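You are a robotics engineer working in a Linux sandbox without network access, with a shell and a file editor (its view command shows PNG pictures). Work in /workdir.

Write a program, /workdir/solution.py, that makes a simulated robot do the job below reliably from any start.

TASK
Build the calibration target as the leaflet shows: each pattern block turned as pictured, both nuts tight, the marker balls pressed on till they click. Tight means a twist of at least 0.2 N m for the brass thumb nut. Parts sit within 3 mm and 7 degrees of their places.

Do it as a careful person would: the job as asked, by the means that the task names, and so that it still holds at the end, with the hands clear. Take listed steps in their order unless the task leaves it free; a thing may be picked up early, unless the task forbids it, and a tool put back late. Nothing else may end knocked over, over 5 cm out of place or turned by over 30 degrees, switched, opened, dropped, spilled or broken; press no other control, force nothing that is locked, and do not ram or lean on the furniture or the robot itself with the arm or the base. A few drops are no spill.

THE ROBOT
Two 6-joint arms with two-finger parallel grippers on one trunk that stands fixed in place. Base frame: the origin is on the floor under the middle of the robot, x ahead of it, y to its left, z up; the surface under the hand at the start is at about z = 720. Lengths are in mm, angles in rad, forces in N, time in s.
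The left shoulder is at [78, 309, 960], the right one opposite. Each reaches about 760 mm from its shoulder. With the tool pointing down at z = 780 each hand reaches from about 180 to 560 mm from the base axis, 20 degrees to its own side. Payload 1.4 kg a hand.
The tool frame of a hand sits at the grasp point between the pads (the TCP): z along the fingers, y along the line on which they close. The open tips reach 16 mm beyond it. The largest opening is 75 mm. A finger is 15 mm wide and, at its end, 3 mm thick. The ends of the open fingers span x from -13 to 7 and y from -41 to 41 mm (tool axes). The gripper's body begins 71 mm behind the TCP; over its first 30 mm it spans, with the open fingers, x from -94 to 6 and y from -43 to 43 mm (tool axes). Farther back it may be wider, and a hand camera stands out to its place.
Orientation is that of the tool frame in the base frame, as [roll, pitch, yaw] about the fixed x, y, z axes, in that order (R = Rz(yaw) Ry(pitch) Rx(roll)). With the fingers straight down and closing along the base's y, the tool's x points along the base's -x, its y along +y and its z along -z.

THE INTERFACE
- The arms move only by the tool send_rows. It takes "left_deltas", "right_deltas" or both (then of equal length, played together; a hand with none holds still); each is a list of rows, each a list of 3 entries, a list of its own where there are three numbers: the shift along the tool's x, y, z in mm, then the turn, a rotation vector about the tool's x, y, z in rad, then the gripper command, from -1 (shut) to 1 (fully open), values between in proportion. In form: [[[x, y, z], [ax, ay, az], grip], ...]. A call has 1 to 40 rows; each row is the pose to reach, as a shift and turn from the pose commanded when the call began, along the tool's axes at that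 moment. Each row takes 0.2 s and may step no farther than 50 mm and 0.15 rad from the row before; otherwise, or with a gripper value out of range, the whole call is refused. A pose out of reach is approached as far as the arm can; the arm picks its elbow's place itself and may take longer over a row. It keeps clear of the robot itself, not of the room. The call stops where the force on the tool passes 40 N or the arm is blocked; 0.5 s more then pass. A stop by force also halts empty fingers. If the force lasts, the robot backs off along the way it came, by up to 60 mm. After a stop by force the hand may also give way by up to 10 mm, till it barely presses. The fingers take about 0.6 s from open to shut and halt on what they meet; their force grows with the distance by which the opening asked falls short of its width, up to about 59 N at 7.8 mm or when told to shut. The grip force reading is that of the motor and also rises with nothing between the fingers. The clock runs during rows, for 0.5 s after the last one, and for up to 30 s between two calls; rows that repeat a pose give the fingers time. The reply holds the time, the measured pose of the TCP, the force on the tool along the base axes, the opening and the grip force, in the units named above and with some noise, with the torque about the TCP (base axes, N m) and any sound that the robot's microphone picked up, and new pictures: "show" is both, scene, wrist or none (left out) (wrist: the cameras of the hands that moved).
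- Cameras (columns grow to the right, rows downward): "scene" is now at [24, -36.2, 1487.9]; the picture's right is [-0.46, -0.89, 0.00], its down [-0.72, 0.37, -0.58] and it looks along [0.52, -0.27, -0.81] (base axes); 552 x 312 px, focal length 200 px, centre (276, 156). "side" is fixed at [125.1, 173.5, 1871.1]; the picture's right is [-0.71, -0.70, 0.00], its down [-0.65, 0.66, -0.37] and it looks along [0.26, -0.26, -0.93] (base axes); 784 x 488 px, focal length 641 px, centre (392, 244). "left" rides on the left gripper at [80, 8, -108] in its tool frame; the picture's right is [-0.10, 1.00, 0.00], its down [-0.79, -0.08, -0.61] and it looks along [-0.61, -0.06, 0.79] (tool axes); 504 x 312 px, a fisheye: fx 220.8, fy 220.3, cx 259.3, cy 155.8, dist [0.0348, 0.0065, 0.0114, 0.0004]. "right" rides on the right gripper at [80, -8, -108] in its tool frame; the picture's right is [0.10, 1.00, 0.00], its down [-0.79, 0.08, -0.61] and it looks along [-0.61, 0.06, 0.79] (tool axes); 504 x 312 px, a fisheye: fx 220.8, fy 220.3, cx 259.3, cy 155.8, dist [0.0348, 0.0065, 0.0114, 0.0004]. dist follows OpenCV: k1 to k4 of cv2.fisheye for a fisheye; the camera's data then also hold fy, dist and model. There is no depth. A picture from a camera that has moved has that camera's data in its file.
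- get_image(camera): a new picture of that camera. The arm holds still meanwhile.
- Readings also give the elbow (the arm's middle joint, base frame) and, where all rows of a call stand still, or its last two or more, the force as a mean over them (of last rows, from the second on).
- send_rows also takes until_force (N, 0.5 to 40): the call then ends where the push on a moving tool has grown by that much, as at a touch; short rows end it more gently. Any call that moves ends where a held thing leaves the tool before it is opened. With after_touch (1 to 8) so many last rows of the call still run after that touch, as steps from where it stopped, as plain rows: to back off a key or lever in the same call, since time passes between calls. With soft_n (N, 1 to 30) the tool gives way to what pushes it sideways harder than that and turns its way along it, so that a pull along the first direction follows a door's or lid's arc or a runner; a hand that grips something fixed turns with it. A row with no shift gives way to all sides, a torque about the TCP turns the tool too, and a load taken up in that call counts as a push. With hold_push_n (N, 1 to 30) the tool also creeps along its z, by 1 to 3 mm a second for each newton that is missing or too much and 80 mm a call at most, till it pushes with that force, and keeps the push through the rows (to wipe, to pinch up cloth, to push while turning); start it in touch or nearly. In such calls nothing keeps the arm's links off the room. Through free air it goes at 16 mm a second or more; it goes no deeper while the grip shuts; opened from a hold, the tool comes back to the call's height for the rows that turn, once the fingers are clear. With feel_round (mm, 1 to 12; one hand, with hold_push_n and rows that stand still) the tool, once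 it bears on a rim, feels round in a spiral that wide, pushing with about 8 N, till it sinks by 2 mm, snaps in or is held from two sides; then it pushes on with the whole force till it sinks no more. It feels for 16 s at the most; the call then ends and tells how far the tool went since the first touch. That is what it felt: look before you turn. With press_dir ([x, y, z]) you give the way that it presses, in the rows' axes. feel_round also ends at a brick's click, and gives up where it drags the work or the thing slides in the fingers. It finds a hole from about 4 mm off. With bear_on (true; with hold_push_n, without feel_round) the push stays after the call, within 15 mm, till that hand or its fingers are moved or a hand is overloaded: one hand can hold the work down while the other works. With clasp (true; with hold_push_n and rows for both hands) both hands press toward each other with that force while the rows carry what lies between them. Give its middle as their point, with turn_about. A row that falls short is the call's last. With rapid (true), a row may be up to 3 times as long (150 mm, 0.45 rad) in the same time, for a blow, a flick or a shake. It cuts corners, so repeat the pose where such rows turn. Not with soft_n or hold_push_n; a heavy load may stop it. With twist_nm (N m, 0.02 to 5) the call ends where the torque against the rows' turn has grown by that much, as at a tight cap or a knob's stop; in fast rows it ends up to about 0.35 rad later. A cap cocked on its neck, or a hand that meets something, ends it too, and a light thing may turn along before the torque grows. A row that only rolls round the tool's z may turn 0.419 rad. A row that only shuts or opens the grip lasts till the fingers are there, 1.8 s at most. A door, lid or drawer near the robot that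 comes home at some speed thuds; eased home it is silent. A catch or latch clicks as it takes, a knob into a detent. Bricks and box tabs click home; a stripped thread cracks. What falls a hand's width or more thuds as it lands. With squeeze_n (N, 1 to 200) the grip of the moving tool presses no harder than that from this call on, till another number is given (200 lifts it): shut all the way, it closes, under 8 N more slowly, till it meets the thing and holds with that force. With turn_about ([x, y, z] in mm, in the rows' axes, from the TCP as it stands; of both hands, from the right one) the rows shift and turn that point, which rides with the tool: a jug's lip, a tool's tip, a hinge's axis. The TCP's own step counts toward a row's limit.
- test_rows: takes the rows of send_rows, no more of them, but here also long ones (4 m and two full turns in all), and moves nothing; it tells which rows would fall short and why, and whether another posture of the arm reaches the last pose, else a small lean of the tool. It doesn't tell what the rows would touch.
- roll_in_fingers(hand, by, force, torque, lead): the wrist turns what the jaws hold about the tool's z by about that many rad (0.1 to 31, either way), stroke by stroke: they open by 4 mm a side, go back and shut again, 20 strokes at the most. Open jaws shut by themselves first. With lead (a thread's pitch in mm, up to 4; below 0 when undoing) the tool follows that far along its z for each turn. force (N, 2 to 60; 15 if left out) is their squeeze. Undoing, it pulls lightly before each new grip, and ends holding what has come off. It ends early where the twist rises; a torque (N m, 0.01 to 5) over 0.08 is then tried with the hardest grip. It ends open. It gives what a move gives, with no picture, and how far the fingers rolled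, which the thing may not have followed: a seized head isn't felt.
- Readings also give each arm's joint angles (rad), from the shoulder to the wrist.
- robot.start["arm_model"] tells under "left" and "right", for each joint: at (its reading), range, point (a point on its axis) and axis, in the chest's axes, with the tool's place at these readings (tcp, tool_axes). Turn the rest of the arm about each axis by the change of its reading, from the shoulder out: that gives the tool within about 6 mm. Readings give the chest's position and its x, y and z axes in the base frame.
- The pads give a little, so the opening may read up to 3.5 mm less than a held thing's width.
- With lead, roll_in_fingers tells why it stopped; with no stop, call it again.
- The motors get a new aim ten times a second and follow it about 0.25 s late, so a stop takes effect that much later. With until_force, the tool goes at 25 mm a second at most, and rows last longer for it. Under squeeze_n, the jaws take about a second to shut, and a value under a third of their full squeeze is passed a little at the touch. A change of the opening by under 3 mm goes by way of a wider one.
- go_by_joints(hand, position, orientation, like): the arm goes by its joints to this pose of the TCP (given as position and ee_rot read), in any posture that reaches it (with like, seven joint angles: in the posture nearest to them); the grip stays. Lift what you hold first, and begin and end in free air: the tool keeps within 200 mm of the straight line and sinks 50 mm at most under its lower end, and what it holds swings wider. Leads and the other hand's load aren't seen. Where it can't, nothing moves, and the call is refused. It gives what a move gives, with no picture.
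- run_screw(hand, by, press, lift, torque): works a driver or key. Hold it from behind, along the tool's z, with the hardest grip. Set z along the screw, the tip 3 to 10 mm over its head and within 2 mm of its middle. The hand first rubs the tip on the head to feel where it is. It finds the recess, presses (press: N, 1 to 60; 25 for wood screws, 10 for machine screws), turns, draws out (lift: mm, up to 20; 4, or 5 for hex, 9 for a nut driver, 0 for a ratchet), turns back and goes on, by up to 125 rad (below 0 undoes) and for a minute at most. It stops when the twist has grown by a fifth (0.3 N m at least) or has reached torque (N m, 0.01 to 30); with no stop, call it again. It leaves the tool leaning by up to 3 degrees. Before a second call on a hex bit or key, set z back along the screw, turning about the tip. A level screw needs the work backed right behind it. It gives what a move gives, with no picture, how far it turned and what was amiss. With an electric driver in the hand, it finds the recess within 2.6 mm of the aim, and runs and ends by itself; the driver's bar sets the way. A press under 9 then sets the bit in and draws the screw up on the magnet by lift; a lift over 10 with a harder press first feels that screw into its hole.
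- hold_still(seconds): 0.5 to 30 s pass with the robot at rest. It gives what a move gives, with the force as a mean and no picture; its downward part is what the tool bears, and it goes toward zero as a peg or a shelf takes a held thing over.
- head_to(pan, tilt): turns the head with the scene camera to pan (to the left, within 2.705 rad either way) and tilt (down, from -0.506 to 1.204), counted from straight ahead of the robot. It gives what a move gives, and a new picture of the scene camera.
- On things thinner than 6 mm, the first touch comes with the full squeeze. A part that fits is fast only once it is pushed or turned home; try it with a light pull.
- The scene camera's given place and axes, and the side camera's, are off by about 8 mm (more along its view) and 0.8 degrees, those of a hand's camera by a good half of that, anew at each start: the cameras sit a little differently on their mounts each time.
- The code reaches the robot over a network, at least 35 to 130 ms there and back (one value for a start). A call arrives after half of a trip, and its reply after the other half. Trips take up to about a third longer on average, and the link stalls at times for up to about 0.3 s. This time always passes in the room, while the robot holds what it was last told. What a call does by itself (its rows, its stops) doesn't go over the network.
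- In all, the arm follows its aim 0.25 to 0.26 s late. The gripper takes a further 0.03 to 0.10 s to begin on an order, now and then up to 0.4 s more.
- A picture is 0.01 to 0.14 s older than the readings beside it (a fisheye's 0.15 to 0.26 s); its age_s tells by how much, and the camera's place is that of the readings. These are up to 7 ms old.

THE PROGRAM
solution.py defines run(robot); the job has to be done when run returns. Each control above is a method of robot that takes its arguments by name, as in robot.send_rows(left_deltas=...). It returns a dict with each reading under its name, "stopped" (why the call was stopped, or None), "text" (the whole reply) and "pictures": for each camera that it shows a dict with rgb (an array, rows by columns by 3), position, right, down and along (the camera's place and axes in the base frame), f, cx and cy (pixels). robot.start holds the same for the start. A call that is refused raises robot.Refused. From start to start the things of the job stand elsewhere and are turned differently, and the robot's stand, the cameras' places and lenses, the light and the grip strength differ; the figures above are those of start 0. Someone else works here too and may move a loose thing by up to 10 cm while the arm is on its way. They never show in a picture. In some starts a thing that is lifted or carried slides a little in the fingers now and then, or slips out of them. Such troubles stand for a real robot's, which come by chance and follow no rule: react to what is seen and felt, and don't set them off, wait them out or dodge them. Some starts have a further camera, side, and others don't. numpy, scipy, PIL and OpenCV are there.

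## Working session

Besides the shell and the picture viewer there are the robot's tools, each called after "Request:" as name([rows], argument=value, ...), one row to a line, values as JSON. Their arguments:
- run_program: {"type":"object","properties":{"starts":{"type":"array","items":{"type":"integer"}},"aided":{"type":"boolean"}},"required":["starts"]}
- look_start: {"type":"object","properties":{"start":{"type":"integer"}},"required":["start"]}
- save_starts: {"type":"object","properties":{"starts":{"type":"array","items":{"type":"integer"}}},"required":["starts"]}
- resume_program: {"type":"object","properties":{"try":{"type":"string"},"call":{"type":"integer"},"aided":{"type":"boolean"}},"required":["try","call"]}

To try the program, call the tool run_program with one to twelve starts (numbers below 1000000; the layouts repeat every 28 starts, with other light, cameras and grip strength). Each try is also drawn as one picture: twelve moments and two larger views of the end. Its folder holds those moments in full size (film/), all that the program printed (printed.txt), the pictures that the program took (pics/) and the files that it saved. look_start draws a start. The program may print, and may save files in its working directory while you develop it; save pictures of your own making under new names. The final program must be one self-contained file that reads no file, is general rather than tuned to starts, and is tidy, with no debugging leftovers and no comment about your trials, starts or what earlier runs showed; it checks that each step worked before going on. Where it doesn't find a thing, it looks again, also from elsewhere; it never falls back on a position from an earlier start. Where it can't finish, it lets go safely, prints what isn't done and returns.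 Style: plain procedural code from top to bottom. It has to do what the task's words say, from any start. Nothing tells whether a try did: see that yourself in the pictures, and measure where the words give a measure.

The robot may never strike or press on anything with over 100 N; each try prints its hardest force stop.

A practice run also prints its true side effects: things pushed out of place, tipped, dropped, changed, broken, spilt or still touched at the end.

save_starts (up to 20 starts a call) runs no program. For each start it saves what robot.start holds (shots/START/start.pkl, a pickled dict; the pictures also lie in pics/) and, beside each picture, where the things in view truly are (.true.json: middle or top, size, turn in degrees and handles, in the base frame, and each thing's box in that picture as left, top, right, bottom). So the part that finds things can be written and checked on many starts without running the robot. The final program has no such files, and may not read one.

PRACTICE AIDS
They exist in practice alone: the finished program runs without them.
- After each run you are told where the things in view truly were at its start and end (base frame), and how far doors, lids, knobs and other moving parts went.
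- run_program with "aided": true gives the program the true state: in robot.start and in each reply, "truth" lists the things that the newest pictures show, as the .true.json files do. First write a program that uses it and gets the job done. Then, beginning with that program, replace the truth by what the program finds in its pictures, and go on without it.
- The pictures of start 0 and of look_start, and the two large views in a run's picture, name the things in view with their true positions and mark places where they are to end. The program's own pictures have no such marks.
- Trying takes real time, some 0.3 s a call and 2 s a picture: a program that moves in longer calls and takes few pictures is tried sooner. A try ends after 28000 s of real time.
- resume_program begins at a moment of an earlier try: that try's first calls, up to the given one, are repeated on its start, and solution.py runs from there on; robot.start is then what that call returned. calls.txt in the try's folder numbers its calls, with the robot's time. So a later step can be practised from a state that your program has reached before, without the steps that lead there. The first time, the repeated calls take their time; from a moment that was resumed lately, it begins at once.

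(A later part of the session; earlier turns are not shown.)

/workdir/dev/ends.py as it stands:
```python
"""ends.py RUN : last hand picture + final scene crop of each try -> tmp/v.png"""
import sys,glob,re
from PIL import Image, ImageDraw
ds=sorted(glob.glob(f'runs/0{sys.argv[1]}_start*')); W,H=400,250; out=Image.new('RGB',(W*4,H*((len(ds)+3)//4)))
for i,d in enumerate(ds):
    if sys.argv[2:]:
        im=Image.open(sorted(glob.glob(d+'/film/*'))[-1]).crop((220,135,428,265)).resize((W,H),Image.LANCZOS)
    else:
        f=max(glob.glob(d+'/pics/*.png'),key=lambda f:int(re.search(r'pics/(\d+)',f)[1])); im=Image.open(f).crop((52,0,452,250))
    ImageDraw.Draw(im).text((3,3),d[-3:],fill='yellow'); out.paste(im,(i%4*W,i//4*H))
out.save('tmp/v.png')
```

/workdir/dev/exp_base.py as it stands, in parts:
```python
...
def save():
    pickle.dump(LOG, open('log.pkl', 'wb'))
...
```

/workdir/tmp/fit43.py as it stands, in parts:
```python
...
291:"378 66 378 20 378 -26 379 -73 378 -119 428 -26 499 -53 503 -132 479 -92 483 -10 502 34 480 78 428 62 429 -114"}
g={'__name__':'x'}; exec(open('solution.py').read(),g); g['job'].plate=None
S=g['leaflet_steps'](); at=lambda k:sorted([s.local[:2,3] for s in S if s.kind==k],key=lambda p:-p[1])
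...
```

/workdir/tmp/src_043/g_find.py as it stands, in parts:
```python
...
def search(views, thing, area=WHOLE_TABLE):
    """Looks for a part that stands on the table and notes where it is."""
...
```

View /workdir/tmp/v_scene43.png

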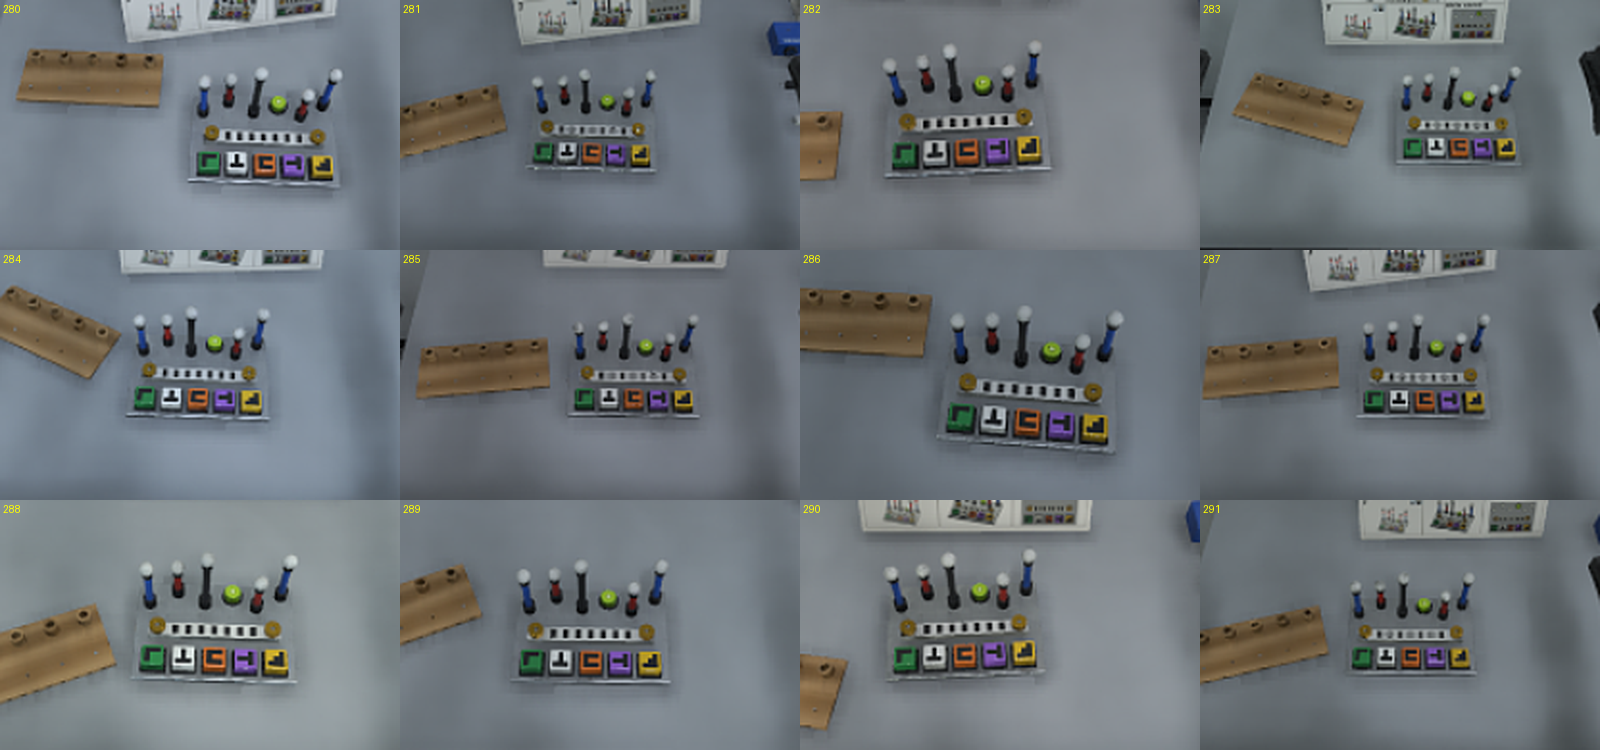

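View /workdir/runs/043_start289/film.png

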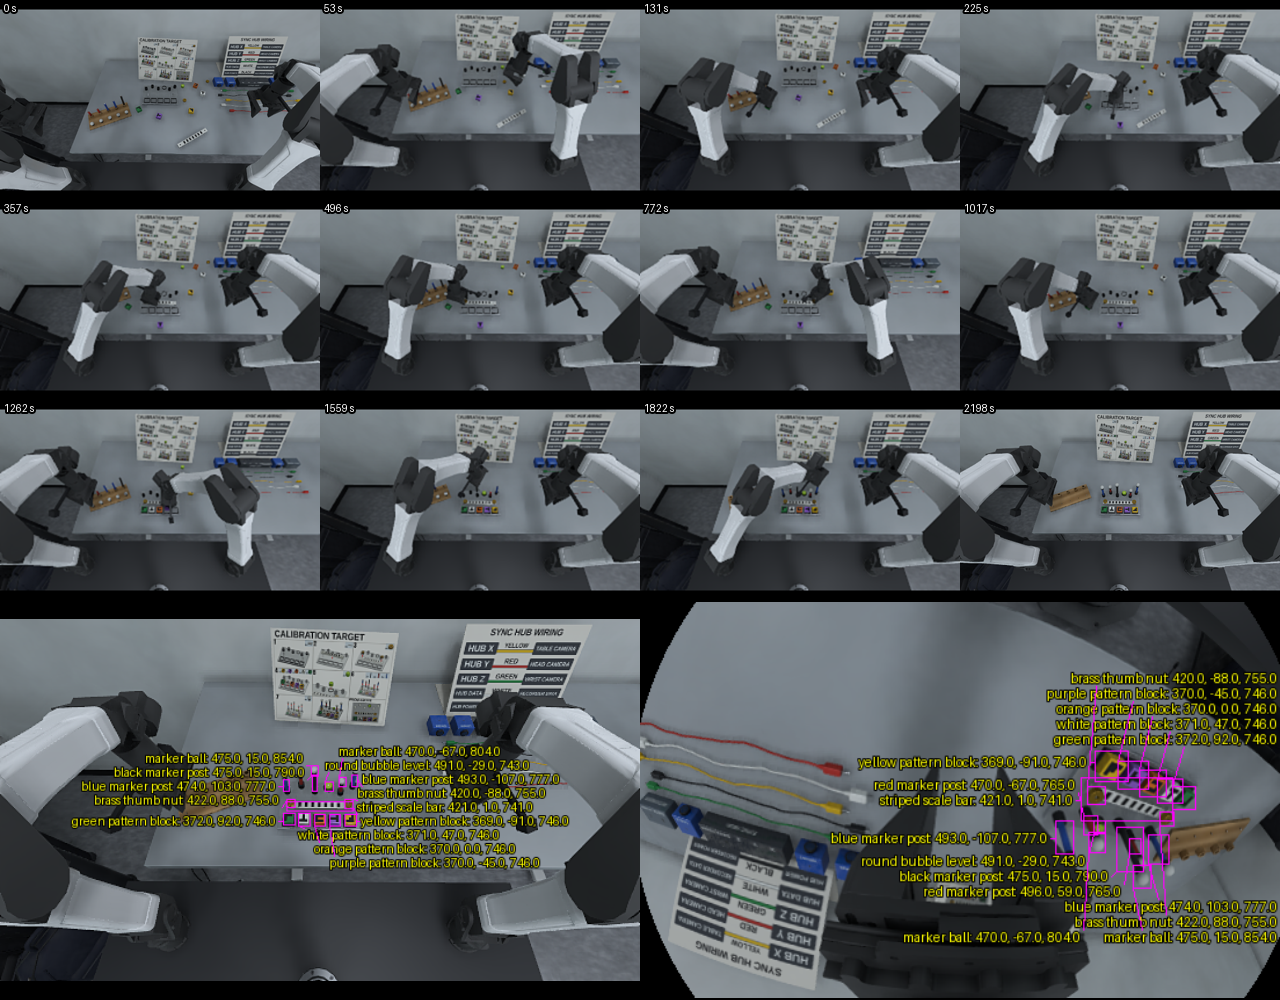

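```bash
cd /workdir && sed -i "s/g\['job'\].plate=None/g['job'].plate=g['Record'](on=None,local=np.eye(4)); g['job'].rack=g['Record'](on=None,local=g['shift']([0,300,0]))/" tmp/fit43.py && python3 tmp/fit43.py
```

```text
280 plate yaw -1.3 worst offset 1.1 mm
281 plate yaw -2.4 worst offset 1.1 mm
282 plate yaw 2.6 worst offset 0.9 mm
283 plate yaw -0.3 worst offset 0.7 mm
284 plate yaw -1.7 worst offset 0.7 mm
285 plate yaw -1.1 worst offset 0.9 mm
286 plate yaw -5.1 worst offset 1.0 mm
287 plate yaw -1.0 worst offset 1.3 mm
288 plate yaw -2.0 worst offset 0.8 mm
289 plate yaw -0.8 worst offset 1.1 mm
290 plate yaw 2.7 worst offset 1.1 mm
291 plate yaw 0.3 worst offset 1.1 mm
```

Request:
run_program(starts=[292,293,294,295,296,297,298,299,300,301,302,303])

```text
start 292: the program ran to its end; ended at 1753 s after 847 calls; force stops 0; side effects: none; picture: runs/044_start292/film.png
truly, at the start (base frame, mm): green pattern block middle [315.0, -207.0, 732.0], turned 104.0 degrees; white pattern block middle [613.0, -278.0, 732.0], turned 11.0 degrees; orange pattern block middle [537.0, -229.0, 732.0], turned 101.0 degrees; purple pattern block middle [377.0, -108.0, 732.0], turned -76.0 degrees; yellow pattern block middle [456.0, -318.0, 732.0], turned 98.0 degrees; striped scale bar middle [283.0, 2.0, 727.0], turned -64.0 degrees; round bubble level middle [462.0, -231.0, 729.0], turned -120.0 degrees; blue marker post middle [428.0, 288.0, 773.0], turned 7.0 degrees; red marker post middle [415.0, 393.0, 761.0], turned 7.0 degrees; black marker post middle [442.0, 183.0, 786.0], turned 7.0 degrees; red marker post middle [422.0, 341.0, 761.0], turned 7.0 degrees; blue marker post middle [435.0, 235.0, 773.0], turned 7.0 degrees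; brass thumb nut middle [624.0, -187.0, 728.0], turned -161.0 degrees; brass thumb nut middle [413.0, -47.0, 728.0], turned 79.0 degrees; marker ball middle [351.0, 385.0, 744.0], turned 7.0 degrees; marker ball middle [358.0, 332.0, 744.0], turned 7.0 degrees
truly, at the end (base frame, mm): green pattern block middle [396.0, 82.0, 746.0], turned -91.0 degrees; white pattern block middle [395.0, 36.0, 746.0], turned -91.0 degrees; orange pattern block middle [394.0, -10.0, 746.0], turned -91.0 degrees; purple pattern block middle [394.0, -56.0, 746.0], turned -91.0 degrees; yellow pattern block middle [392.0, -102.0, 746.0], turned -92.0 degrees; striped scale bar middle [444.0, -10.0, 741.0], turned -91.0 degrees; round bubble level middle [513.0, -41.0, 743.0], turned -107.0 degrees; blue marker post middle [516.0, -119.0, 777.0], turned -35.0 degrees; red marker post middle [520.0, 47.0, 765.0], turned -32.0 degrees; black marker post middle [499.0, 4.0, 790.0], turned -1.0 degrees; red marker post middle [493.0, -78.0, 765.0], turned -46.0 degrees; blue marker post middle [499.0, 92.0, 777.0], turned -16.0 degrees; brass thumb nut middle [442.0, -99.0, 755.0], turned -177.0 degrees; brass thumb nut middle [446.0, 77.0, 755.0], turned 73.0 degrees; marker ball middle [493.0, -78.0, 804.0], turned -76.0 degrees; marker ball middle [520.0, 47.0, 804.0], turned -31.0 degrees
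setback: the brass nut has moved

start 293: the program ran to its end; ended at 1743 s after 830 calls; force stops 0; side effects: none; picture: runs/044_start293/film.png
truly, at the start (base frame, mm): green pattern block middle [496.0, -134.0, 732.0], turned -32.0 degrees; white pattern block middle [586.0, -255.0, 732.0], turned 178.0 degrees; orange pattern block middle [450.0, -227.0, 732.0], turned 101.0 degrees; purple pattern block middle [472.0, -45.0, 732.0], turned -100.0 degrees; yellow pattern block middle [577.0, -125.0, 732.0], turned 1.0 degrees; striped scale bar middle [391.0, 91.0, 727.0], turned -150.0 degrees; round bubble level middle [525.0, -200.0, 729.0], turned 115.0 degrees; blue marker post middle [504.0, 299.0, 773.0], turned -2.0 degrees; red marker post middle [509.0, 405.0, 761.0], turned -2.0 degrees; black marker post middle [500.0, 193.0, 786.0], turned -2.0 degrees; red marker post middle [507.0, 352.0, 761.0], turned -2.0 degrees; blue marker post middle [502.0, 246.0, 773.0], turned -2.0 degrees; brass thumb nut middle [396.0, -194.0, 728.0], turned 124.0 degrees; brass thumb nut middle [634.0, -179.0, 728.0], turned -50.0 degrees; marker ball middle [445.0, 407.0, 744.0], turned -2.0 degrees; marker ball middle [443.0, 354.0, 744.0], turned -2.0 degrees
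truly, at the end (base frame, mm): green pattern block middle [372.0, 73.0, 746.0], turned -87.0 degrees; white pattern block middle [375.0, 26.0, 746.0], turned -86.0 degrees; orange pattern block middle [378.0, -20.0, 746.0], turned -86.0 degrees; purple pattern block middle [381.0, -65.0, 746.0], turned -86.0 degrees; yellow pattern block middle [384.0, -111.0, 746.0], turned -87.0 degrees; striped scale bar middle [428.0, -17.0, 741.0], turned 94.0 degrees; round bubble level middle [500.0, -39.0, 743.0], turned 132.0 degrees; blue marker post middle [509.0, -117.0, 777.0], turned -41.0 degrees; red marker post middle [498.0, 49.0, 765.0], turned -41.0 degrees; black marker post middle [481.0, 3.0, 790.0], turned -26.0 degrees; red marker post middle [483.0, -79.0, 765.0], turned -41.0 degrees; blue marker post middle [473.0, 91.0, 777.0], turned -25.0 degrees; brass thumb nut middle [422.0, 72.0, 755.0], turned 127.0 degrees; brass thumb nut middle [434.0, -104.0, 755.0], turned -63.0 degrees; marker ball middle [473.0, 91.0, 829.0], turned -41.0 degrees; marker ball middle [498.0, 49.0, 804.0], turned -41.0 degrees
setback: the right hand was stopped

start 294: the program ran to its end; ended at 1799 s after 831 calls; force stops 0; side effects: none; picture: runs/044_start294/film.png
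truly, at the start (base frame, mm): green pattern block middle [315.0, -360.0, 732.0], turned 127.0 degrees; white pattern block middle [434.0, -318.0, 732.0], turned -172.0 degrees; orange pattern block middle [262.0, -480.0, 732.0], turned -21.0 degrees; purple pattern block middle [597.0, -330.0, 732.0], turned -143.0 degrees; yellow pattern block middle [486.0, -376.0, 732.0], turned 86.0 degrees; striped scale bar middle [324.0, -140.0, 727.0], turned -41.0 degrees; round bubble level middle [307.0, -266.0, 729.0], turned 135.0 degrees; blue marker post middle [571.0, 131.0, 773.0], turned -18.0 degrees; red marker post middle [605.0, 232.0, 761.0], turned -18.0 degrees; black marker post middle [538.0, 30.0, 786.0], turned -18.0 degrees; red marker post middle [588.0, 181.0, 761.0], turned -18.0 degrees; blue marker post middle [555.0, 81.0, 773.0], turned -18.0 degrees; brass thumb nut middle [254.0, -399.0, 728.0], turned -15.0 degrees; brass thumb nut middle [568.0, -397.0, 728.0], turned 174.0 degrees; marker ball middle [544.0, 252.0, 744.0], turned -18.0 degrees; marker ball middle [527.0, 201.0, 744.0], turned -18.0 degrees
truly, at the end (base frame, mm): green pattern block middle [373.0, -51.0, 746.0], turned -90.0 degrees; white pattern block middle [373.0, -97.0, 746.0], turned -90.0 degrees; orange pattern block middle [374.0, -142.0, 746.0], turned -90.0 degrees; purple pattern block middle [374.0, -188.0, 746.0], turned -90.0 degrees; yellow pattern block middle [375.0, -235.0, 746.0], turned -90.0 degrees; striped scale bar middle [423.0, -141.0, 741.0], turned 91.0 degrees; round bubble level middle [494.0, -169.0, 743.0], turned 108.0 degrees; blue marker post middle [475.0, -38.0, 777.0], turned -29.0 degrees; red marker post middle [498.0,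 -81.0, 765.0], turned -59.0 degrees; black marker post middle [478.0, -126.0, 790.0], turned -43.0 degrees; red marker post middle [475.0, -208.0, 765.0], turned -58.0 degrees; blue marker post middle [499.0, -248.0, 777.0], turned -14.0 degrees; brass thumb nut middle [425.0, -230.0, 755.0], turned -59.0 degrees; brass thumb nut middle [423.0, -54.0, 755.0], turned -170.0 degrees; marker ball middle [475.0, -38.0, 829.0], turned -59.0 degrees; marker ball middle [498.0, -81.0, 804.0], turned -45.0 degrees
setback: the brass nut has moved
setback: the block doesn't sit right

start 295: the program ran to its end; ended at 1720 s after 831 calls; force stops 0; side effects: none; picture: runs/044_start295/film.png
truly, at the start (base frame, mm): green pattern block middle [478.0, -461.0, 732.0], turned -13.0 degrees; white pattern block middle [409.0, -224.0, 732.0], turned -58.0 degrees; orange pattern block middle [471.0, -300.0, 732.0], turned -94.0 degrees; purple pattern block middle [333.0, -423.0, 732.0], turned -101.0 degrees; yellow pattern block middle [583.0, -291.0, 732.0], turned 157.0 degrees; striped scale bar middle [447.0, -56.0, 727.0], turned -92.0 degrees; round bubble level middle [345.0, -110.0, 729.0], turned -164.0 degrees; blue marker post middle [533.0, 219.0, 773.0], turned -32.0 degrees; red marker post middle [590.0, 308.0, 761.0], turned -32.0 degrees; black marker post middle [476.0, 129.0, 786.0], turned -32.0 degrees; red marker post middle [561.0, 264.0, 761.0], turned -32.0 degrees; blue marker post middle [505.0, 174.0, 773.0], turned -32.0 degrees; brass thumb nut middle [337.0, -45.0, 728.0], turned -107.0 degrees; brass thumb nut middle [394.0, -295.0, 728.0], turned 19.0 degrees; marker ball middle [536.0, 343.0, 744.0], turned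 -32.0 degrees; marker ball middle [507.0, 298.0, 744.0], turned -32.0 degrees
truly, at the end (base frame, mm): green pattern block middle [381.0, 34.0, 746.0], turned -90.0 degrees; white pattern block middle [380.0, -12.0, 746.0], turned -91.0 degrees; orange pattern block middle [379.0, -58.0, 746.0], turned -91.0 degrees; purple pattern block middle [379.0, -104.0, 746.0], turned -91.0 degrees; yellow pattern block middle [378.0, -150.0, 746.0], turned -91.0 degrees; striped scale bar middle [429.0, -58.0, 741.0], turned -91.0 degrees; round bubble level middle [499.0, -87.0, 743.0], turned -164.0 degrees; blue marker post middle [502.0, -166.0, 777.0], turned -91.0 degrees; red marker post middle [504.0, 0.0, 765.0], turned -61.0 degrees; black marker post middle [484.0, -43.0, 790.0], turned -61.0 degrees; red marker post middle [479.0, -125.0, 765.0], turned -76.0 degrees; blue marker post middle [483.0, 44.0, 777.0], turned -45.0 degrees; brass thumb nut middle [431.0, 29.0, 755.0], turned -120.0 degrees; brass thumb nut middle [428.0, -147.0, 755.0], turned 13.0 degrees; marker ball middle [483.0, 44.0, 829.0], turned -61.0 degrees; marker ball middle [484.0, -43.0, 854.0], turned -76.0 degrees
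setback: the white bar has moved

start 296: the program ran to its end; ended at 1726 s after 843 calls; force stops 0; side effects: none; picture: runs/044_start296/film.png
truly, at the start (base frame, mm): green pattern block middle [282.0, -343.0, 732.0], turned 135.0 degrees; white pattern block middle [525.0, -190.0, 732.0], turned -70.0 degrees; orange pattern block middle [370.0, -27.0, 732.0], turned 94.0 degrees; purple pattern block middle [389.0, -203.0, 732.0], turned -165.0 degrees; yellow pattern block middle [466.0, -177.0, 732.0], turned -82.0 degrees; striped scale bar middle [264.0, 89.0, 727.0], turned -127.0 degrees; round bubble level middle [397.0, -281.0, 729.0], turned -137.0 degrees; blue marker post middle [541.0, 284.0, 773.0], turned -7.0 degrees; red marker post middle [554.0, 389.0, 761.0], turned -7.0 degrees; black marker post middle [529.0, 178.0, 786.0], turned -7.0 degrees; red marker post middle [547.0, 336.0, 761.0], turned -7.0 degrees; blue marker post middle [535.0, 231.0, 773.0], turned -7.0 degrees; brass thumb nut middle [613.0, -274.0, 728.0], turned 98.0 degrees; brass thumb nut middle [458.0, -312.0, 728.0], turned -6.0 degrees; marker ball middle [490.0, 396.0, 744.0], turned -7.0 degrees; marker ball middle [484.0, 344.0, 744.0], turned -7.0 degrees
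truly, at the end (base frame, mm): green pattern block middle [392.0, 90.0, 746.0], turned -93.0 degrees; white pattern block middle [390.0, 44.0, 746.0], turned -93.0 degrees; orange pattern block middle [388.0, -2.0, 746.0], turned -92.0 degrees; purple pattern block middle [386.0, -48.0, 746.0], turned -92.0 degrees; yellow pattern block middle [384.0, -94.0, 746.0], turned -92.0 degrees; striped scale bar middle [439.0, -5.0, 741.0], turned -92.0 degrees; round bubble level middle [507.0, -35.0, 743.0], turned -110.0 degrees; blue marker post middle [507.0, -113.0, 777.0], turned -48.0 degrees; red marker post middle [515.0, 52.0, 765.0], turned -48.0 degrees; black marker post middle [493.0, 9.0, 790.0], turned -17.0 degrees; red marker post middle [486.0, -73.0, 765.0], turned -62.0 degrees; blue marker post middle [494.0, 97.0, 777.0], turned -32.0 degrees; brass thumb nut middle [434.0, -92.0, 755.0], turned 95.0 degrees; brass thumb nut middle [442.0, 83.0, 755.0], turned 8.0 degrees; marker ball middle [493.0, 9.0, 854.0], turned -48.0 degrees; marker ball middle [494.0, 97.0, 829.0], turned -47.0 degrees

start 297: the program ran to its end; ended at 1791 s after 859 calls; force stops 0; side effects: none; picture: runs/044_start297/film.png
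truly, at the start (base frame, mm): green pattern block middle [461.0, -144.0, 732.0], turned -45.0 degrees; white pattern block middle [369.0, -79.0, 732.0], turned 139.0 degrees; orange pattern block middle [477.0, -325.0, 732.0], turned -148.0 degrees; purple pattern block middle [321.0, -194.0, 732.0], turned -31.0 degrees; yellow pattern block middle [675.0, -379.0, 732.0], turned -153.0 degrees; striped scale bar middle [614.0, 243.0, 727.0], turned 66.0 degrees; round bubble level middle [554.0, -350.0, 729.0], turned -5.0 degrees; blue marker post middle [476.0, 245.0, 773.0], turned 19.0 degrees; red marker post middle [441.0, 344.0, 761.0], turned 19.0 degrees; black marker post middle [512.0, 145.0, 786.0], turned 19.0 degrees; red marker post middle [459.0, 295.0, 761.0], turned 19.0 degrees; blue marker post middle [494.0, 195.0, 773.0], turned 19.0 degrees; brass thumb nut middle [461.0, -258.0, 728.0], turned -9.0 degrees; brass thumb nut middle [641.0, -228.0, 728.0], turned -164.0 degrees; marker ball middle [381.0, 323.0, 744.0], turned 19.0 degrees; marker ball middle [398.0, 273.0, 744.0], turned 19.0 degrees
truly, at the end (base frame, mm): green pattern block middle [369.0, 37.0, 746.0], turned -90.0 degrees; white pattern block middle [370.0, -9.0, 746.0], turned -90.0 degrees; orange pattern block middle [369.0, -55.0, 746.0], turned -90.0 degrees; purple pattern block middle [369.0, -101.0, 746.0], turned -90.0 degrees; yellow pattern block middle [369.0, -147.0, 746.0], turned -90.0 degrees; striped scale bar middle [420.0, -56.0, 741.0], turned 90.0 degrees; round bubble level middle [490.0, -83.0, 743.0], turned 22.0 degrees; blue marker post middle [471.0, 49.0, 777.0], turned 0.0 degrees; red marker post middle [469.0, -121.0, 765.0], turned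 -30.0 degrees; black marker post middle [473.0, -39.0, 790.0], turned 0.0 degrees; red marker post middle [493.0, 5.0, 765.0], turned -15.0 degrees; blue marker post middle [493.0, -161.0, 777.0], turned -29.0 degrees; brass thumb nut middle [419.0, 33.0, 755.0], turned 4.0 degrees; brass thumb nut middle [419.0, -143.0, 755.0], turned -167.0 degrees; marker ball middle [471.0, 49.0, 829.0], turned -15.0 degrees; marker ball middle [469.0, -121.0, 804.0], turned -15.0 degrees
setback: the purple block has moved

start 298: the program ran to its end; ended at 2241 s after 1032 calls; force stops 0; side effects: none; picture: runs/044_start298/film.png
truly, at the start (base frame, mm): green pattern block middle [366.0, -202.0, 732.0], turned -107.0 degrees; white pattern block middle [375.0, -477.0, 732.0], turned 72.0 degrees; orange pattern block middle [603.0, -327.0, 732.0], turned -80.0 degrees; purple pattern block middle [424.0, -395.0, 732.0], turned 126.0 degrees; yellow pattern block middle [632.0, -414.0, 732.0], turned 23.0 degrees; striped scale bar middle [463.0, -69.0, 727.0], turned -91.0 degrees; round bubble level middle [724.0, -335.0, 729.0], turned 1.0 degrees; blue marker post middle [510.0, 194.0, 773.0], turned -28.0 degrees; red marker post middle [560.0, 288.0, 761.0], turned -28.0 degrees; black marker post middle [460.0, 101.0, 786.0], turned -28.0 degrees; red marker post middle [535.0, 241.0, 761.0], turned -28.0 degrees; blue marker post middle [485.0, 148.0, 773.0], turned -28.0 degrees; brass thumb nut middle [448.0, -233.0, 728.0], turned -42.0 degrees; brass thumb nut middle [545.0, -353.0, 728.0], turned -48.0 degrees; marker ball middle [504.0, 318.0, 744.0], turned -28.0 degrees; marker ball middle [479.0, 271.0, 744.0], turned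 -28.0 degrees
truly, at the end (base frame, mm): green pattern block middle [374.0, -43.0, 746.0], turned -90.0 degrees; white pattern block middle [373.0, -89.0, 746.0], turned -91.0 degrees; orange pattern block middle [373.0, -135.0, 746.0], turned -91.0 degrees; purple pattern block middle [372.0, -181.0, 746.0], turned -91.0 degrees; yellow pattern block middle [372.0, -227.0, 746.0], turned -91.0 degrees; striped scale bar middle [423.0, -136.0, 741.0], turned -90.0 degrees; round bubble level middle [493.0, -164.0, 743.0], turned 16.0 degrees; blue marker post middle [476.0, -32.0, 777.0], turned -45.0 degrees; red marker post middle [472.0, -202.0, 765.0], turned -90.0 degrees; black marker post middle [477.0, -120.0, 790.0], turned -45.0 degrees; red marker post middle [498.0, -76.0, 765.0], turned -60.0 degrees; blue marker post middle [496.0, -242.0, 777.0], turned -53.0 degrees; brass thumb nut middle [424.0, -48.0, 755.0], turned -55.0 degrees; brass thumb nut middle [422.0, -224.0, 755.0], turned -60.0 degrees; marker ball middle [476.0, -32.0, 829.0], turned -60.0 degrees; marker ball middle [498.0, -76.0, 804.0], turned -76.0 degrees
setback: the right arm was stopped
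setback: no way to turn the bar over

start 299: the program ran to its end; ended at 1908 s after 933 calls; force stops 0; side effects: none; picture: runs/044_start299/film.png
truly, at the start (base frame, mm): green pattern block middle [490.0, -243.0, 732.0], turned -55.0 degrees; white pattern block middle [497.0, -478.0, 732.0], turned 116.0 degrees; orange pattern block middle [479.0, -344.0, 732.0], turned 108.0 degrees; purple pattern block middle [606.0, -355.0, 732.0], turned 73.0 degrees; yellow pattern block middle [404.0, -351.0, 732.0], turned 166.0 degrees; striped scale bar middle [416.0, 50.0, 727.0], turned -5.0 degrees; round bubble level middle [408.0, -92.0, 729.0], turned 33.0 degrees; blue marker post middle [504.0, 225.0, 773.0], turned -19.0 degrees; red marker post middle [539.0, 325.0, 761.0], turned -19.0 degrees; black marker post middle [469.0, 125.0, 786.0], turned -19.0 degrees; red marker post middle [521.0, 275.0, 761.0], turned -19.0 degrees; blue marker post middle [487.0, 175.0, 773.0], turned -19.0 degrees; brass thumb nut middle [733.0, -443.0, 728.0], turned -118.0 degrees; brass thumb nut middle [716.0, -320.0, 728.0], turned -89.0 degrees; marker ball middle [478.0, 346.0, 744.0], turned -19.0 degrees; marker ball middle [461.0, 296.0, 744.0], turned -19.0 degrees
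truly, at the end (base frame, mm): green pattern block middle [390.0, 36.0, 746.0], turned -93.0 degrees; white pattern block middle [388.0, -11.0, 746.0], turned -92.0 degrees; orange pattern block middle [387.0, -57.0, 746.0], turned -92.0 degrees; purple pattern block middle [385.0, -102.0, 746.0], turned -93.0 degrees; yellow pattern block middle [384.0, -148.0, 746.0], turned -93.0 degrees; striped scale bar middle [436.0, -57.0, 741.0], turned -92.0 degrees; round bubble level middle [506.0, -88.0, 743.0], turned 29.0 degrees; blue marker post middle [493.0, 44.0, 777.0], turned -47.0 degrees; red marker post middle [513.0, 0.0, 765.0], turned -47.0 degrees; black marker post middle [492.0, -44.0, 790.0], turned -32.0 degrees; red marker post middle [485.0, -126.0, 765.0], turned -61.0 degrees; blue marker post middle [507.0, -167.0, 777.0], turned -60.0 degrees; brass thumb nut middle [434.0, -146.0, 755.0], turned -106.0 degrees; brass thumb nut middle [440.0, 30.0, 755.0], turned -78.0 degrees; marker ball middle [485.0, -126.0, 804.0], turned -77.0 degrees; marker ball middle [493.0, 44.0, 829.0], turned -47.0 degrees
setback: the white bar has moved

start 300: the program ran to its end; ended at 1631 s after 772 calls; force stops 0; side effects: none; picture: runs/044_start300/film.png
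truly, at the start (base frame, mm): green pattern block middle [484.0, -339.0, 732.0], turned -66.0 degrees; white pattern block middle [609.0, -259.0, 732.0], turned -104.0 degrees; orange pattern block middle [286.0, -229.0, 732.0], turned 169.0 degrees; purple pattern block middle [597.0, -413.0, 732.0], turned -88.0 degrees; yellow pattern block middle [279.0, -28.0, 732.0], turned 69.0 degrees; striped scale bar middle [402.0, -141.0, 727.0], turned -85.0 degrees; round bubble level middle [535.0, -243.0, 729.0], turned -97.0 degrees; blue marker post middle [438.0, 300.0, 773.0], turned 20.0 degrees; red marker post middle [402.0, 399.0, 761.0], turned 20.0 degrees; black marker post middle [474.0, 200.0, 786.0], turned 20.0 degrees; red marker post middle [420.0, 349.0, 761.0], turned 20.0 degrees; blue marker post middle [456.0, 250.0, 773.0], turned 20.0 degrees; brass thumb nut middle [368.0, -343.0, 728.0], turned -4.0 degrees; brass thumb nut middle [390.0, -292.0, 728.0], turned 88.0 degrees; marker ball middle [342.0, 378.0, 744.0], turned 20.0 degrees; marker ball middle [360.0, 328.0, 744.0], turned 20.0 degrees
truly, at the end (base frame, mm): green pattern block middle [371.0, 71.0, 746.0], turned -91.0 degrees; white pattern block middle [370.0, 25.0, 746.0], turned -91.0 degrees; orange pattern block middle [369.0, -21.0, 746.0], turned -91.0 degrees; purple pattern block middle [368.0, -66.0, 746.0], turned -92.0 degrees; yellow pattern block middle [367.0, -112.0, 746.0], turned -91.0 degrees; striped scale bar middle [419.0, -21.0, 741.0], turned -91.0 degrees; round bubble level middle [488.0, -51.0, 743.0], turned -68.0 degrees; blue marker post middle [473.0, 81.0, 777.0], turned -17.0 degrees; red marker post middle [468.0, -89.0, 765.0],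 turned -31.0 degrees; black marker post middle [474.0, -7.0, 790.0], turned -2.0 degrees; red marker post middle [495.0, 37.0, 765.0], turned -15.0 degrees; blue marker post middle [491.0, -129.0, 777.0], turned -17.0 degrees; brass thumb nut middle [421.0, 66.0, 755.0], turned 13.0 degrees; brass thumb nut middle [417.0, -110.0, 755.0], turned 87.0 degrees; marker ball middle [495.0, 37.0, 804.0], turned -31.0 degrees; marker ball middle [468.0, -89.0, 804.0], turned -31.0 degrees
setback: the block doesn't sit right

start 301: the program ran to its end; ended at 1810 s after 850 calls; force stops 0; side effects: none; picture: runs/044_start301/film.png
truly, at the start (base frame, mm): green pattern block middle [451.0, -160.0, 732.0], turned 84.0 degrees; white pattern block middle [392.0, -106.0, 732.0], turned 74.0 degrees; orange pattern block middle [421.0, -220.0, 732.0], turned -26.0 degrees; purple pattern block middle [445.0, -482.0, 732.0], turned 73.0 degrees; yellow pattern block middle [549.0, -352.0, 732.0], turned -61.0 degrees; striped scale bar middle [311.0, -337.0, 727.0], turned -156.0 degrees; round bubble level middle [585.0, -462.0, 729.0], turned -168.0 degrees; blue marker post middle [463.0, 152.0, 773.0], turned 10.0 degrees; red marker post middle [445.0, 256.0, 761.0], turned 10.0 degrees; black marker post middle [481.0, 47.0, 786.0], turned 10.0 degrees; red marker post middle [454.0, 204.0, 761.0], turned 10.0 degrees; blue marker post middle [472.0, 99.0, 773.0], turned 10.0 degrees; brass thumb nut middle [616.0, -352.0, 728.0], turned 75.0 degrees; brass thumb nut middle [379.0, -516.0, 728.0], turned -177.0 degrees; marker ball middle [382.0, 245.0, 744.0], turned 10.0 degrees; marker ball middle [391.0, 193.0, 744.0], turned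 10.0 degrees
truly, at the end (base frame, mm): green pattern block middle [381.0, -84.0, 746.0], turned -91.0 degrees; white pattern block middle [381.0, -130.0, 746.0], turned -91.0 degrees; orange pattern block middle [380.0, -176.0, 746.0], turned -91.0 degrees; purple pattern block middle [379.0, -222.0, 746.0], turned -91.0 degrees; yellow pattern block middle [379.0, -268.0, 746.0], turned -91.0 degrees; striped scale bar middle [430.0, -177.0, 741.0], turned -91.0 degrees; round bubble level middle [500.0, -206.0, 743.0], turned -138.0 degrees; blue marker post middle [483.0, -74.0, 777.0], turned -16.0 degrees; red marker post middle [505.0, -117.0, 765.0], turned -31.0 degrees; black marker post middle [485.0, -162.0, 790.0], turned -15.0 degrees; red marker post middle [480.0, -243.0, 765.0], turned -16.0 degrees; blue marker post middle [503.0, -284.0, 777.0], turned 0.0 degrees; brass thumb nut middle [431.0, -89.0, 755.0], turned 75.0 degrees; brass thumb nut middle [429.0, -265.0, 755.0], turned -173.0 degrees; marker ball middle [483.0, -74.0, 829.0], turned -31.0 degrees; marker ball middle [485.0, -162.0, 854.0], turned -30.0 degrees

start 302: the program ran to its end; ended at 1627 s after 785 calls; force stops 0; side effects: none; picture: runs/044_start302/film.png
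truly, at the start (base frame, mm): green pattern block middle [521.0, -368.0, 732.0], turned -153.0 degrees; white pattern block middle [383.0, -224.0, 732.0], turned 68.0 degrees; orange pattern block middle [331.0, 77.0, 732.0], turned 36.0 degrees; purple pattern block middle [487.0, -273.0, 732.0], turned -83.0 degrees; yellow pattern block middle [633.0, -257.0, 732.0], turned -115.0 degrees; striped scale bar middle [420.0, -10.0, 727.0], turned -93.0 degrees; round bubble level middle [620.0, -173.0, 729.0], turned 139.0 degrees; blue marker post middle [486.0, 303.0, 773.0], turned 29.0 degrees; red marker post middle [433.0, 395.0, 761.0], turned 29.0 degrees; black marker post middle [538.0, 210.0, 786.0], turned 29.0 degrees; red marker post middle [459.0, 349.0, 761.0], turned 29.0 degrees; blue marker post middle [512.0, 257.0, 773.0], turned 29.0 degrees; brass thumb nut middle [400.0, -280.0, 728.0], turned 116.0 degrees; brass thumb nut middle [414.0, -361.0, 728.0], turned 142.0 degrees; marker ball middle [378.0, 364.0, 744.0], turned 29.0 degrees; marker ball middle [404.0, 317.0, 744.0], turned 29.0 degrees
truly, at the end (base frame, mm): green pattern block middle [383.0, 79.0, 746.0], turned -91.0 degrees; white pattern block middle [382.0, 33.0, 746.0], turned -91.0 degrees; orange pattern block middle [381.0, -13.0, 746.0], turned -91.0 degrees; purple pattern block middle [380.0, -59.0, 746.0], turned -91.0 degrees; yellow pattern block middle [379.0, -104.0, 746.0], turned -91.0 degrees; striped scale bar middle [431.0, -13.0, 741.0], turned -91.0 degrees; round bubble level middle [501.0, -43.0, 743.0], turned 153.0 degrees; blue marker post middle [503.0, -122.0, 777.0], turned -16.0 degrees; red marker post middle [480.0, -81.0, 765.0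], turned -31.0 degrees; black marker post middle [486.0, 1.0, 790.0], turned 14.0 degrees; red marker post middle [507.0, 44.0, 765.0], turned -2.0 degrees; blue marker post middle [485.0, 89.0, 777.0], turned -1.0 degrees; brass thumb nut middle [429.0, -102.0, 755.0], turned 116.0 degrees; brass thumb nut middle [433.0, 74.0, 755.0], turned 175.0 degrees; marker ball middle [503.0, -122.0, 829.0], turned -16.0 degrees; marker ball middle [486.0, 1.0, 854.0], turned -1.0 degrees

start 303: the program ran to its end; ended at 2193 s after 988 calls; force stops 0; side effects: none; picture: runs/044_start303/film.png
truly, at the start (base frame, mm): green pattern block middle [620.0, -353.0, 732.0], turned 10.0 degrees; white pattern block middle [718.0, -166.0, 732.0], turned 51.0 degrees; orange pattern block middle [736.0, -250.0, 732.0], turned -84.0 degrees; purple pattern block middle [460.0, 11.0, 732.0], turned 124.0 degrees; yellow pattern block middle [454.0, -208.0, 732.0], turned -22.0 degrees; striped scale bar middle [399.0, -121.0, 727.0], turned 162.0 degrees; round bubble level middle [548.0, -170.0, 729.0], turned -26.0 degrees; blue marker post middle [457.0, 305.0, 773.0], turned 11.0 degrees; red marker post middle [438.0, 410.0, 761.0], turned 11.0 degrees; black marker post middle [476.0, 201.0, 786.0], turned 11.0 degrees; red marker post middle [447.0, 358.0, 761.0], turned 11.0 degrees; blue marker post middle [467.0, 253.0, 773.0], turned 11.0 degrees; brass thumb nut middle [608.0, -302.0, 728.0], turned -118.0 degrees; brass thumb nut middle [551.0, -275.0, 728.0], turned 178.0 degrees; marker ball middle [375.0, 398.0, 744.0], turned 11.0 degrees; marker ball middle [384.0, 346.0, 744.0], turned 11.0 degrees
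truly, at the end (base frame, mm): green pattern block middle [389.0, 79.0, 746.0], turned -91.0 degrees; white pattern block middle [389.0, 32.0, 746.0], turned -91.0 degrees; orange pattern block middle [388.0, -13.0, 746.0], turned -91.0 degrees; purple pattern block middle [387.0, -60.0, 746.0], turned -91.0 degrees; yellow pattern block middle [387.0, -105.0, 746.0], turned -91.0 degrees; striped scale bar middle [438.0, -14.0, 741.0], turned -90.0 degrees; round bubble level middle [508.0, -43.0, 743.0], turned -12.0 degrees; blue marker post middle [492.0, 89.0, 777.0], turned -19.0 degrees; red marker post middle [488.0, -81.0, 765.0], turned -46.0 degrees; black marker post middle [492.0, 1.0, 790.0], turned 0.0 degrees; red marker post middle [513.0, 44.0, 765.0], turned -30.0 degrees; blue marker post middle [511.0, -121.0, 777.0], turned -35.0 degrees; brass thumb nut middle [439.0, 74.0, 755.0], turned -165.0 degrees; brass thumb nut middle [437.0, -102.0, 755.0], turned 175.0 degrees; marker ball middle [492.0, 1.0, 854.0], turned -30.0 degrees; marker ball middle [492.0, 89.0, 829.0], turned -30.0 degrees
setback: the right arm was stopped
setback: the purple block has moved
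setback: the right arm was stopped
setback: the block doesn't sit right
```

```bash
cd /workdir; python3 dev/ends.py 44 s && cp tmp/v.png tmp/v_scene44.png; for d in runs/04[34]_*; do n=$(grep -B1 go_by_joints $d/calls.txt | cut -c1-160); [ -n "$n" ] && echo $d && echo "$n"; done; ls runs/044_start293/pics | sed -n 30,34p
python3 - <<'E'
import glob,re
from PIL import Image, ImageDraw
rows=[]
for d in sorted(glob.glob('runs/04[34]_start*')):
    L=[l.split() for l in open(d+'/calls.txt') if l[0].isdigit()]
    pics=sorted(glob.glob(d+'/pics/*.png'),key=lambda f:int(re.search(r'pics/(\d+)',f)[1])); num=lambda f:int(re.search(r'pics/(\d+)',f)[1])
    for l in L:
        if 'go_by_joints' in l:
            n=int(l[0]); print(d,n,len(pics),num(pics[-1]),sum(('get_image' in x or 'head_to' in x) for x in L))
            b=[f for f in pics if num(f)<n][-1:]; a=[f for f in pics if num(f)>n][:2]; rows.append((d[-3:],b+a))
out=Image.new('RGB',(378*3,234*len(rows)))
for i,(s,fs) in enumerate(rows):
    for j,f in enumerate(fs):
        im=Image.open(f).resize((378,234)); ImageDraw.Draw(im).text((3,3),s+' '+f.split('/')[-1],fill='yellow'); out.paste(im,(j*378,i*234))
out.save('tmp/v_stops.png')
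E
```

```text
runs/043_start288
50 128.9 s send_rows
51 129.7 s go_by_joints
runs/044_start293
145 350.4 s send_rows
146 351.2 s go_by_joints
runs/044_start298
114 307.6 s send_rows
115 308.4 s go_by_joints
--
141 352.1 s send_rows
142 352.9 s go_by_joints
runs/044_start301
109 297.1 s send_rows
110 298.0 s go_by_joints
runs/044_start303
48 123.1 s send_rows
49 123.9 s go_by_joints
--
164 405.2 s send_rows
165 406.0 s go_by_joints
030_right.png
033_right.json
033_right.png
035_right.json
035_right.png
runs/043_start288 51 294 919 290
runs/044_start293 146 290 882 286
runs/044_start298 115 375 1087 371
runs/044_start298 142 375 1087 371
runs/044_start301 110 305 902 301
runs/044_start303 49 355 1041 351
runs/044_start303 165 355 1041 351
```

View /workdir/tmp/v_scene44.png

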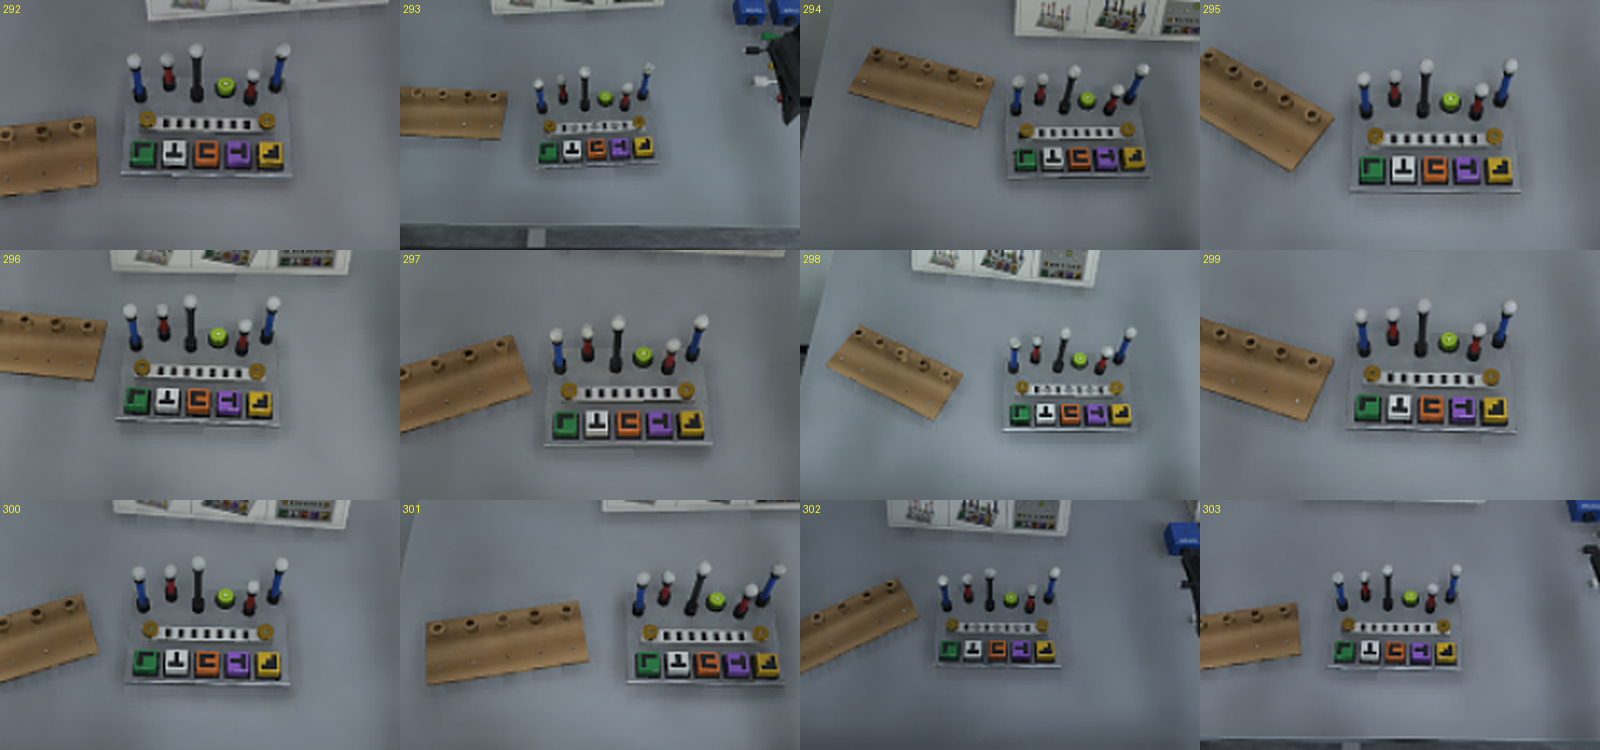

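View /workdir/tmp/v_stops.png

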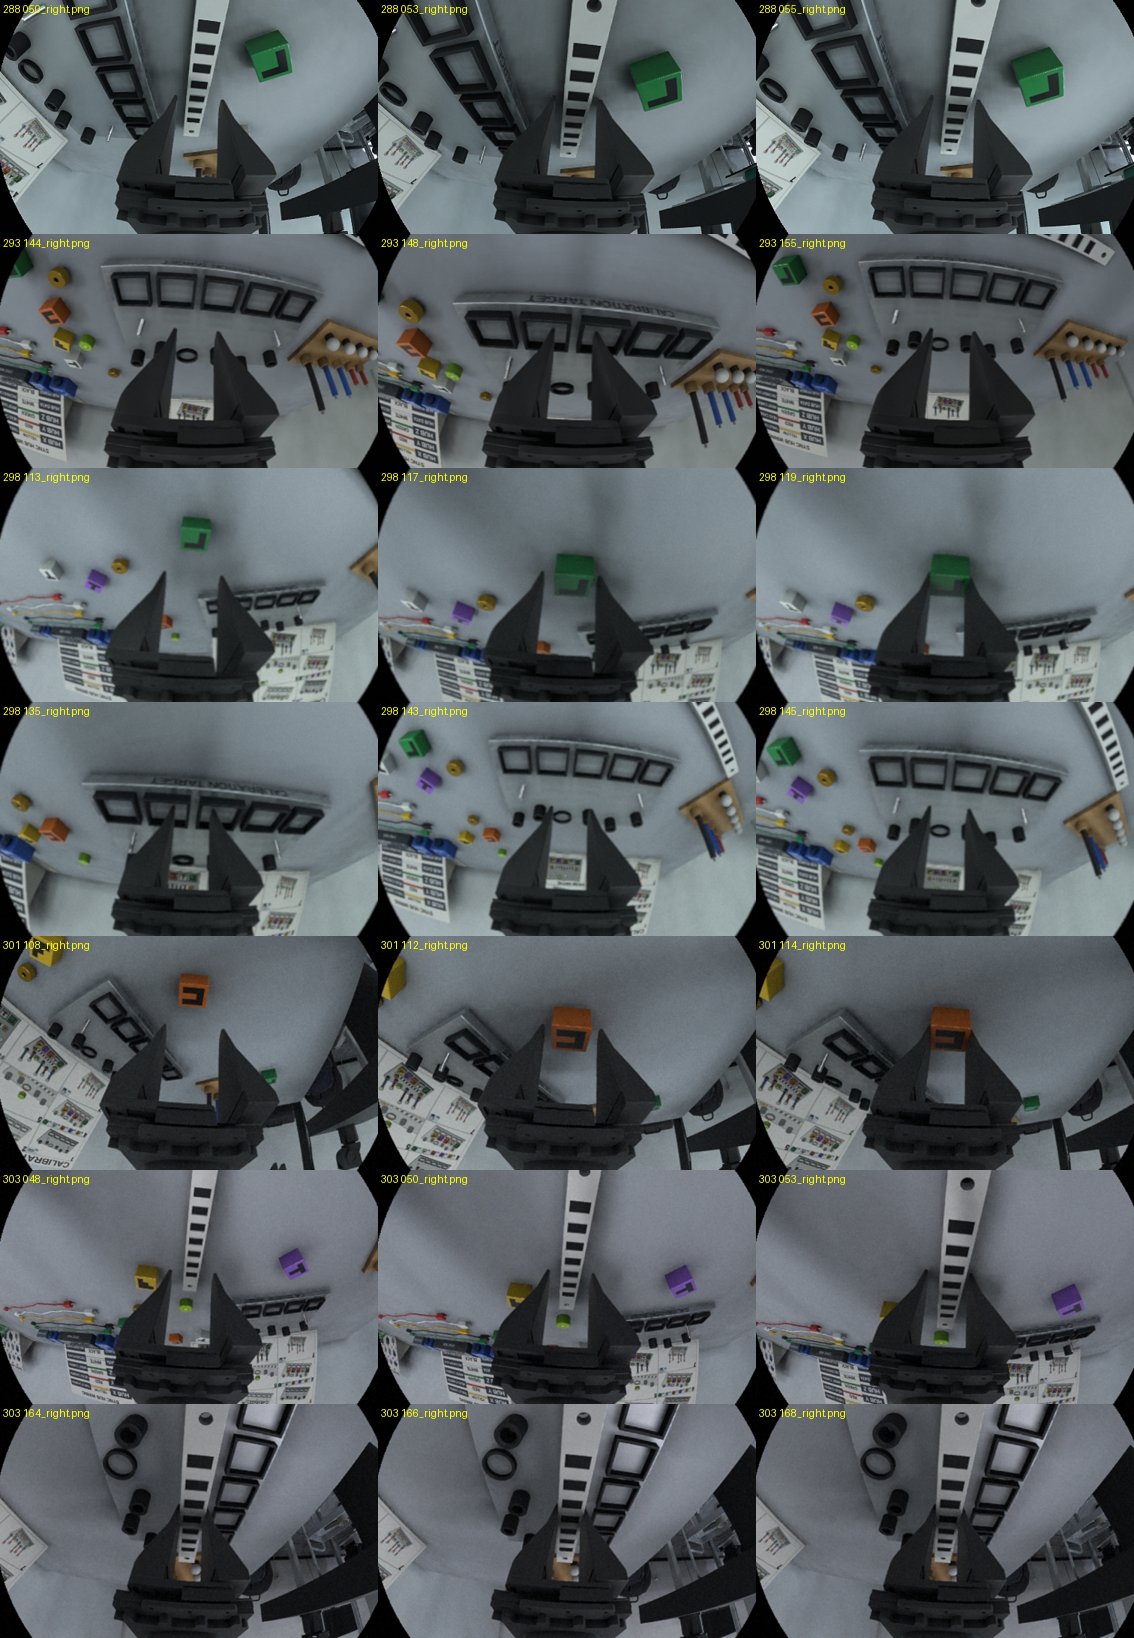

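```bash
cd /workdir && cat > dev/stops.py <<'E'
"""stops.py GLOB : the pictures before and after each call that ended early"""
import glob,re,sys
from PIL import Image, ImageDraw
rows=[]; num=lambda f:int(re.search(r'pics/(\d+)',f)[1])
for d in sorted(glob.glob(sys.argv[1])):
    L=[l.split() for l in open(d+'/calls.txt') if l[0].isdigit()]
    shots=[int(l[0]) for l in L if 'get_image' in l or 'head_to' in l]; pics=sorted(glob.glob(d+'/pics/*.png'),key=num)[-len(shots):]
    for l in L:
        if 'go_by_joints' in l:
            k=sum(s<int(l[0]) for s in shots); rows.append((d[-3:]+' call '+l[0],pics[k-1:k+2]))
print(len(rows),'stops')
if rows:
    out=Image.new('RGB',(378*3,234*len(rows)))
    for i,(s,fs) in enumerate(rows):
        for j,f in enumerate(fs):
            im=Image.open(f).resize((378,234)); ImageDraw.Draw(im).text((3,3),s+(' before',' after',' after')[j],fill='yellow'); out.paste(im,(j*378,i*234))
    out.save('tmp/v_stops2.png')
E
python3 dev/stops.py 'runs/04[34]_start*'
```

```text
7 stops
```

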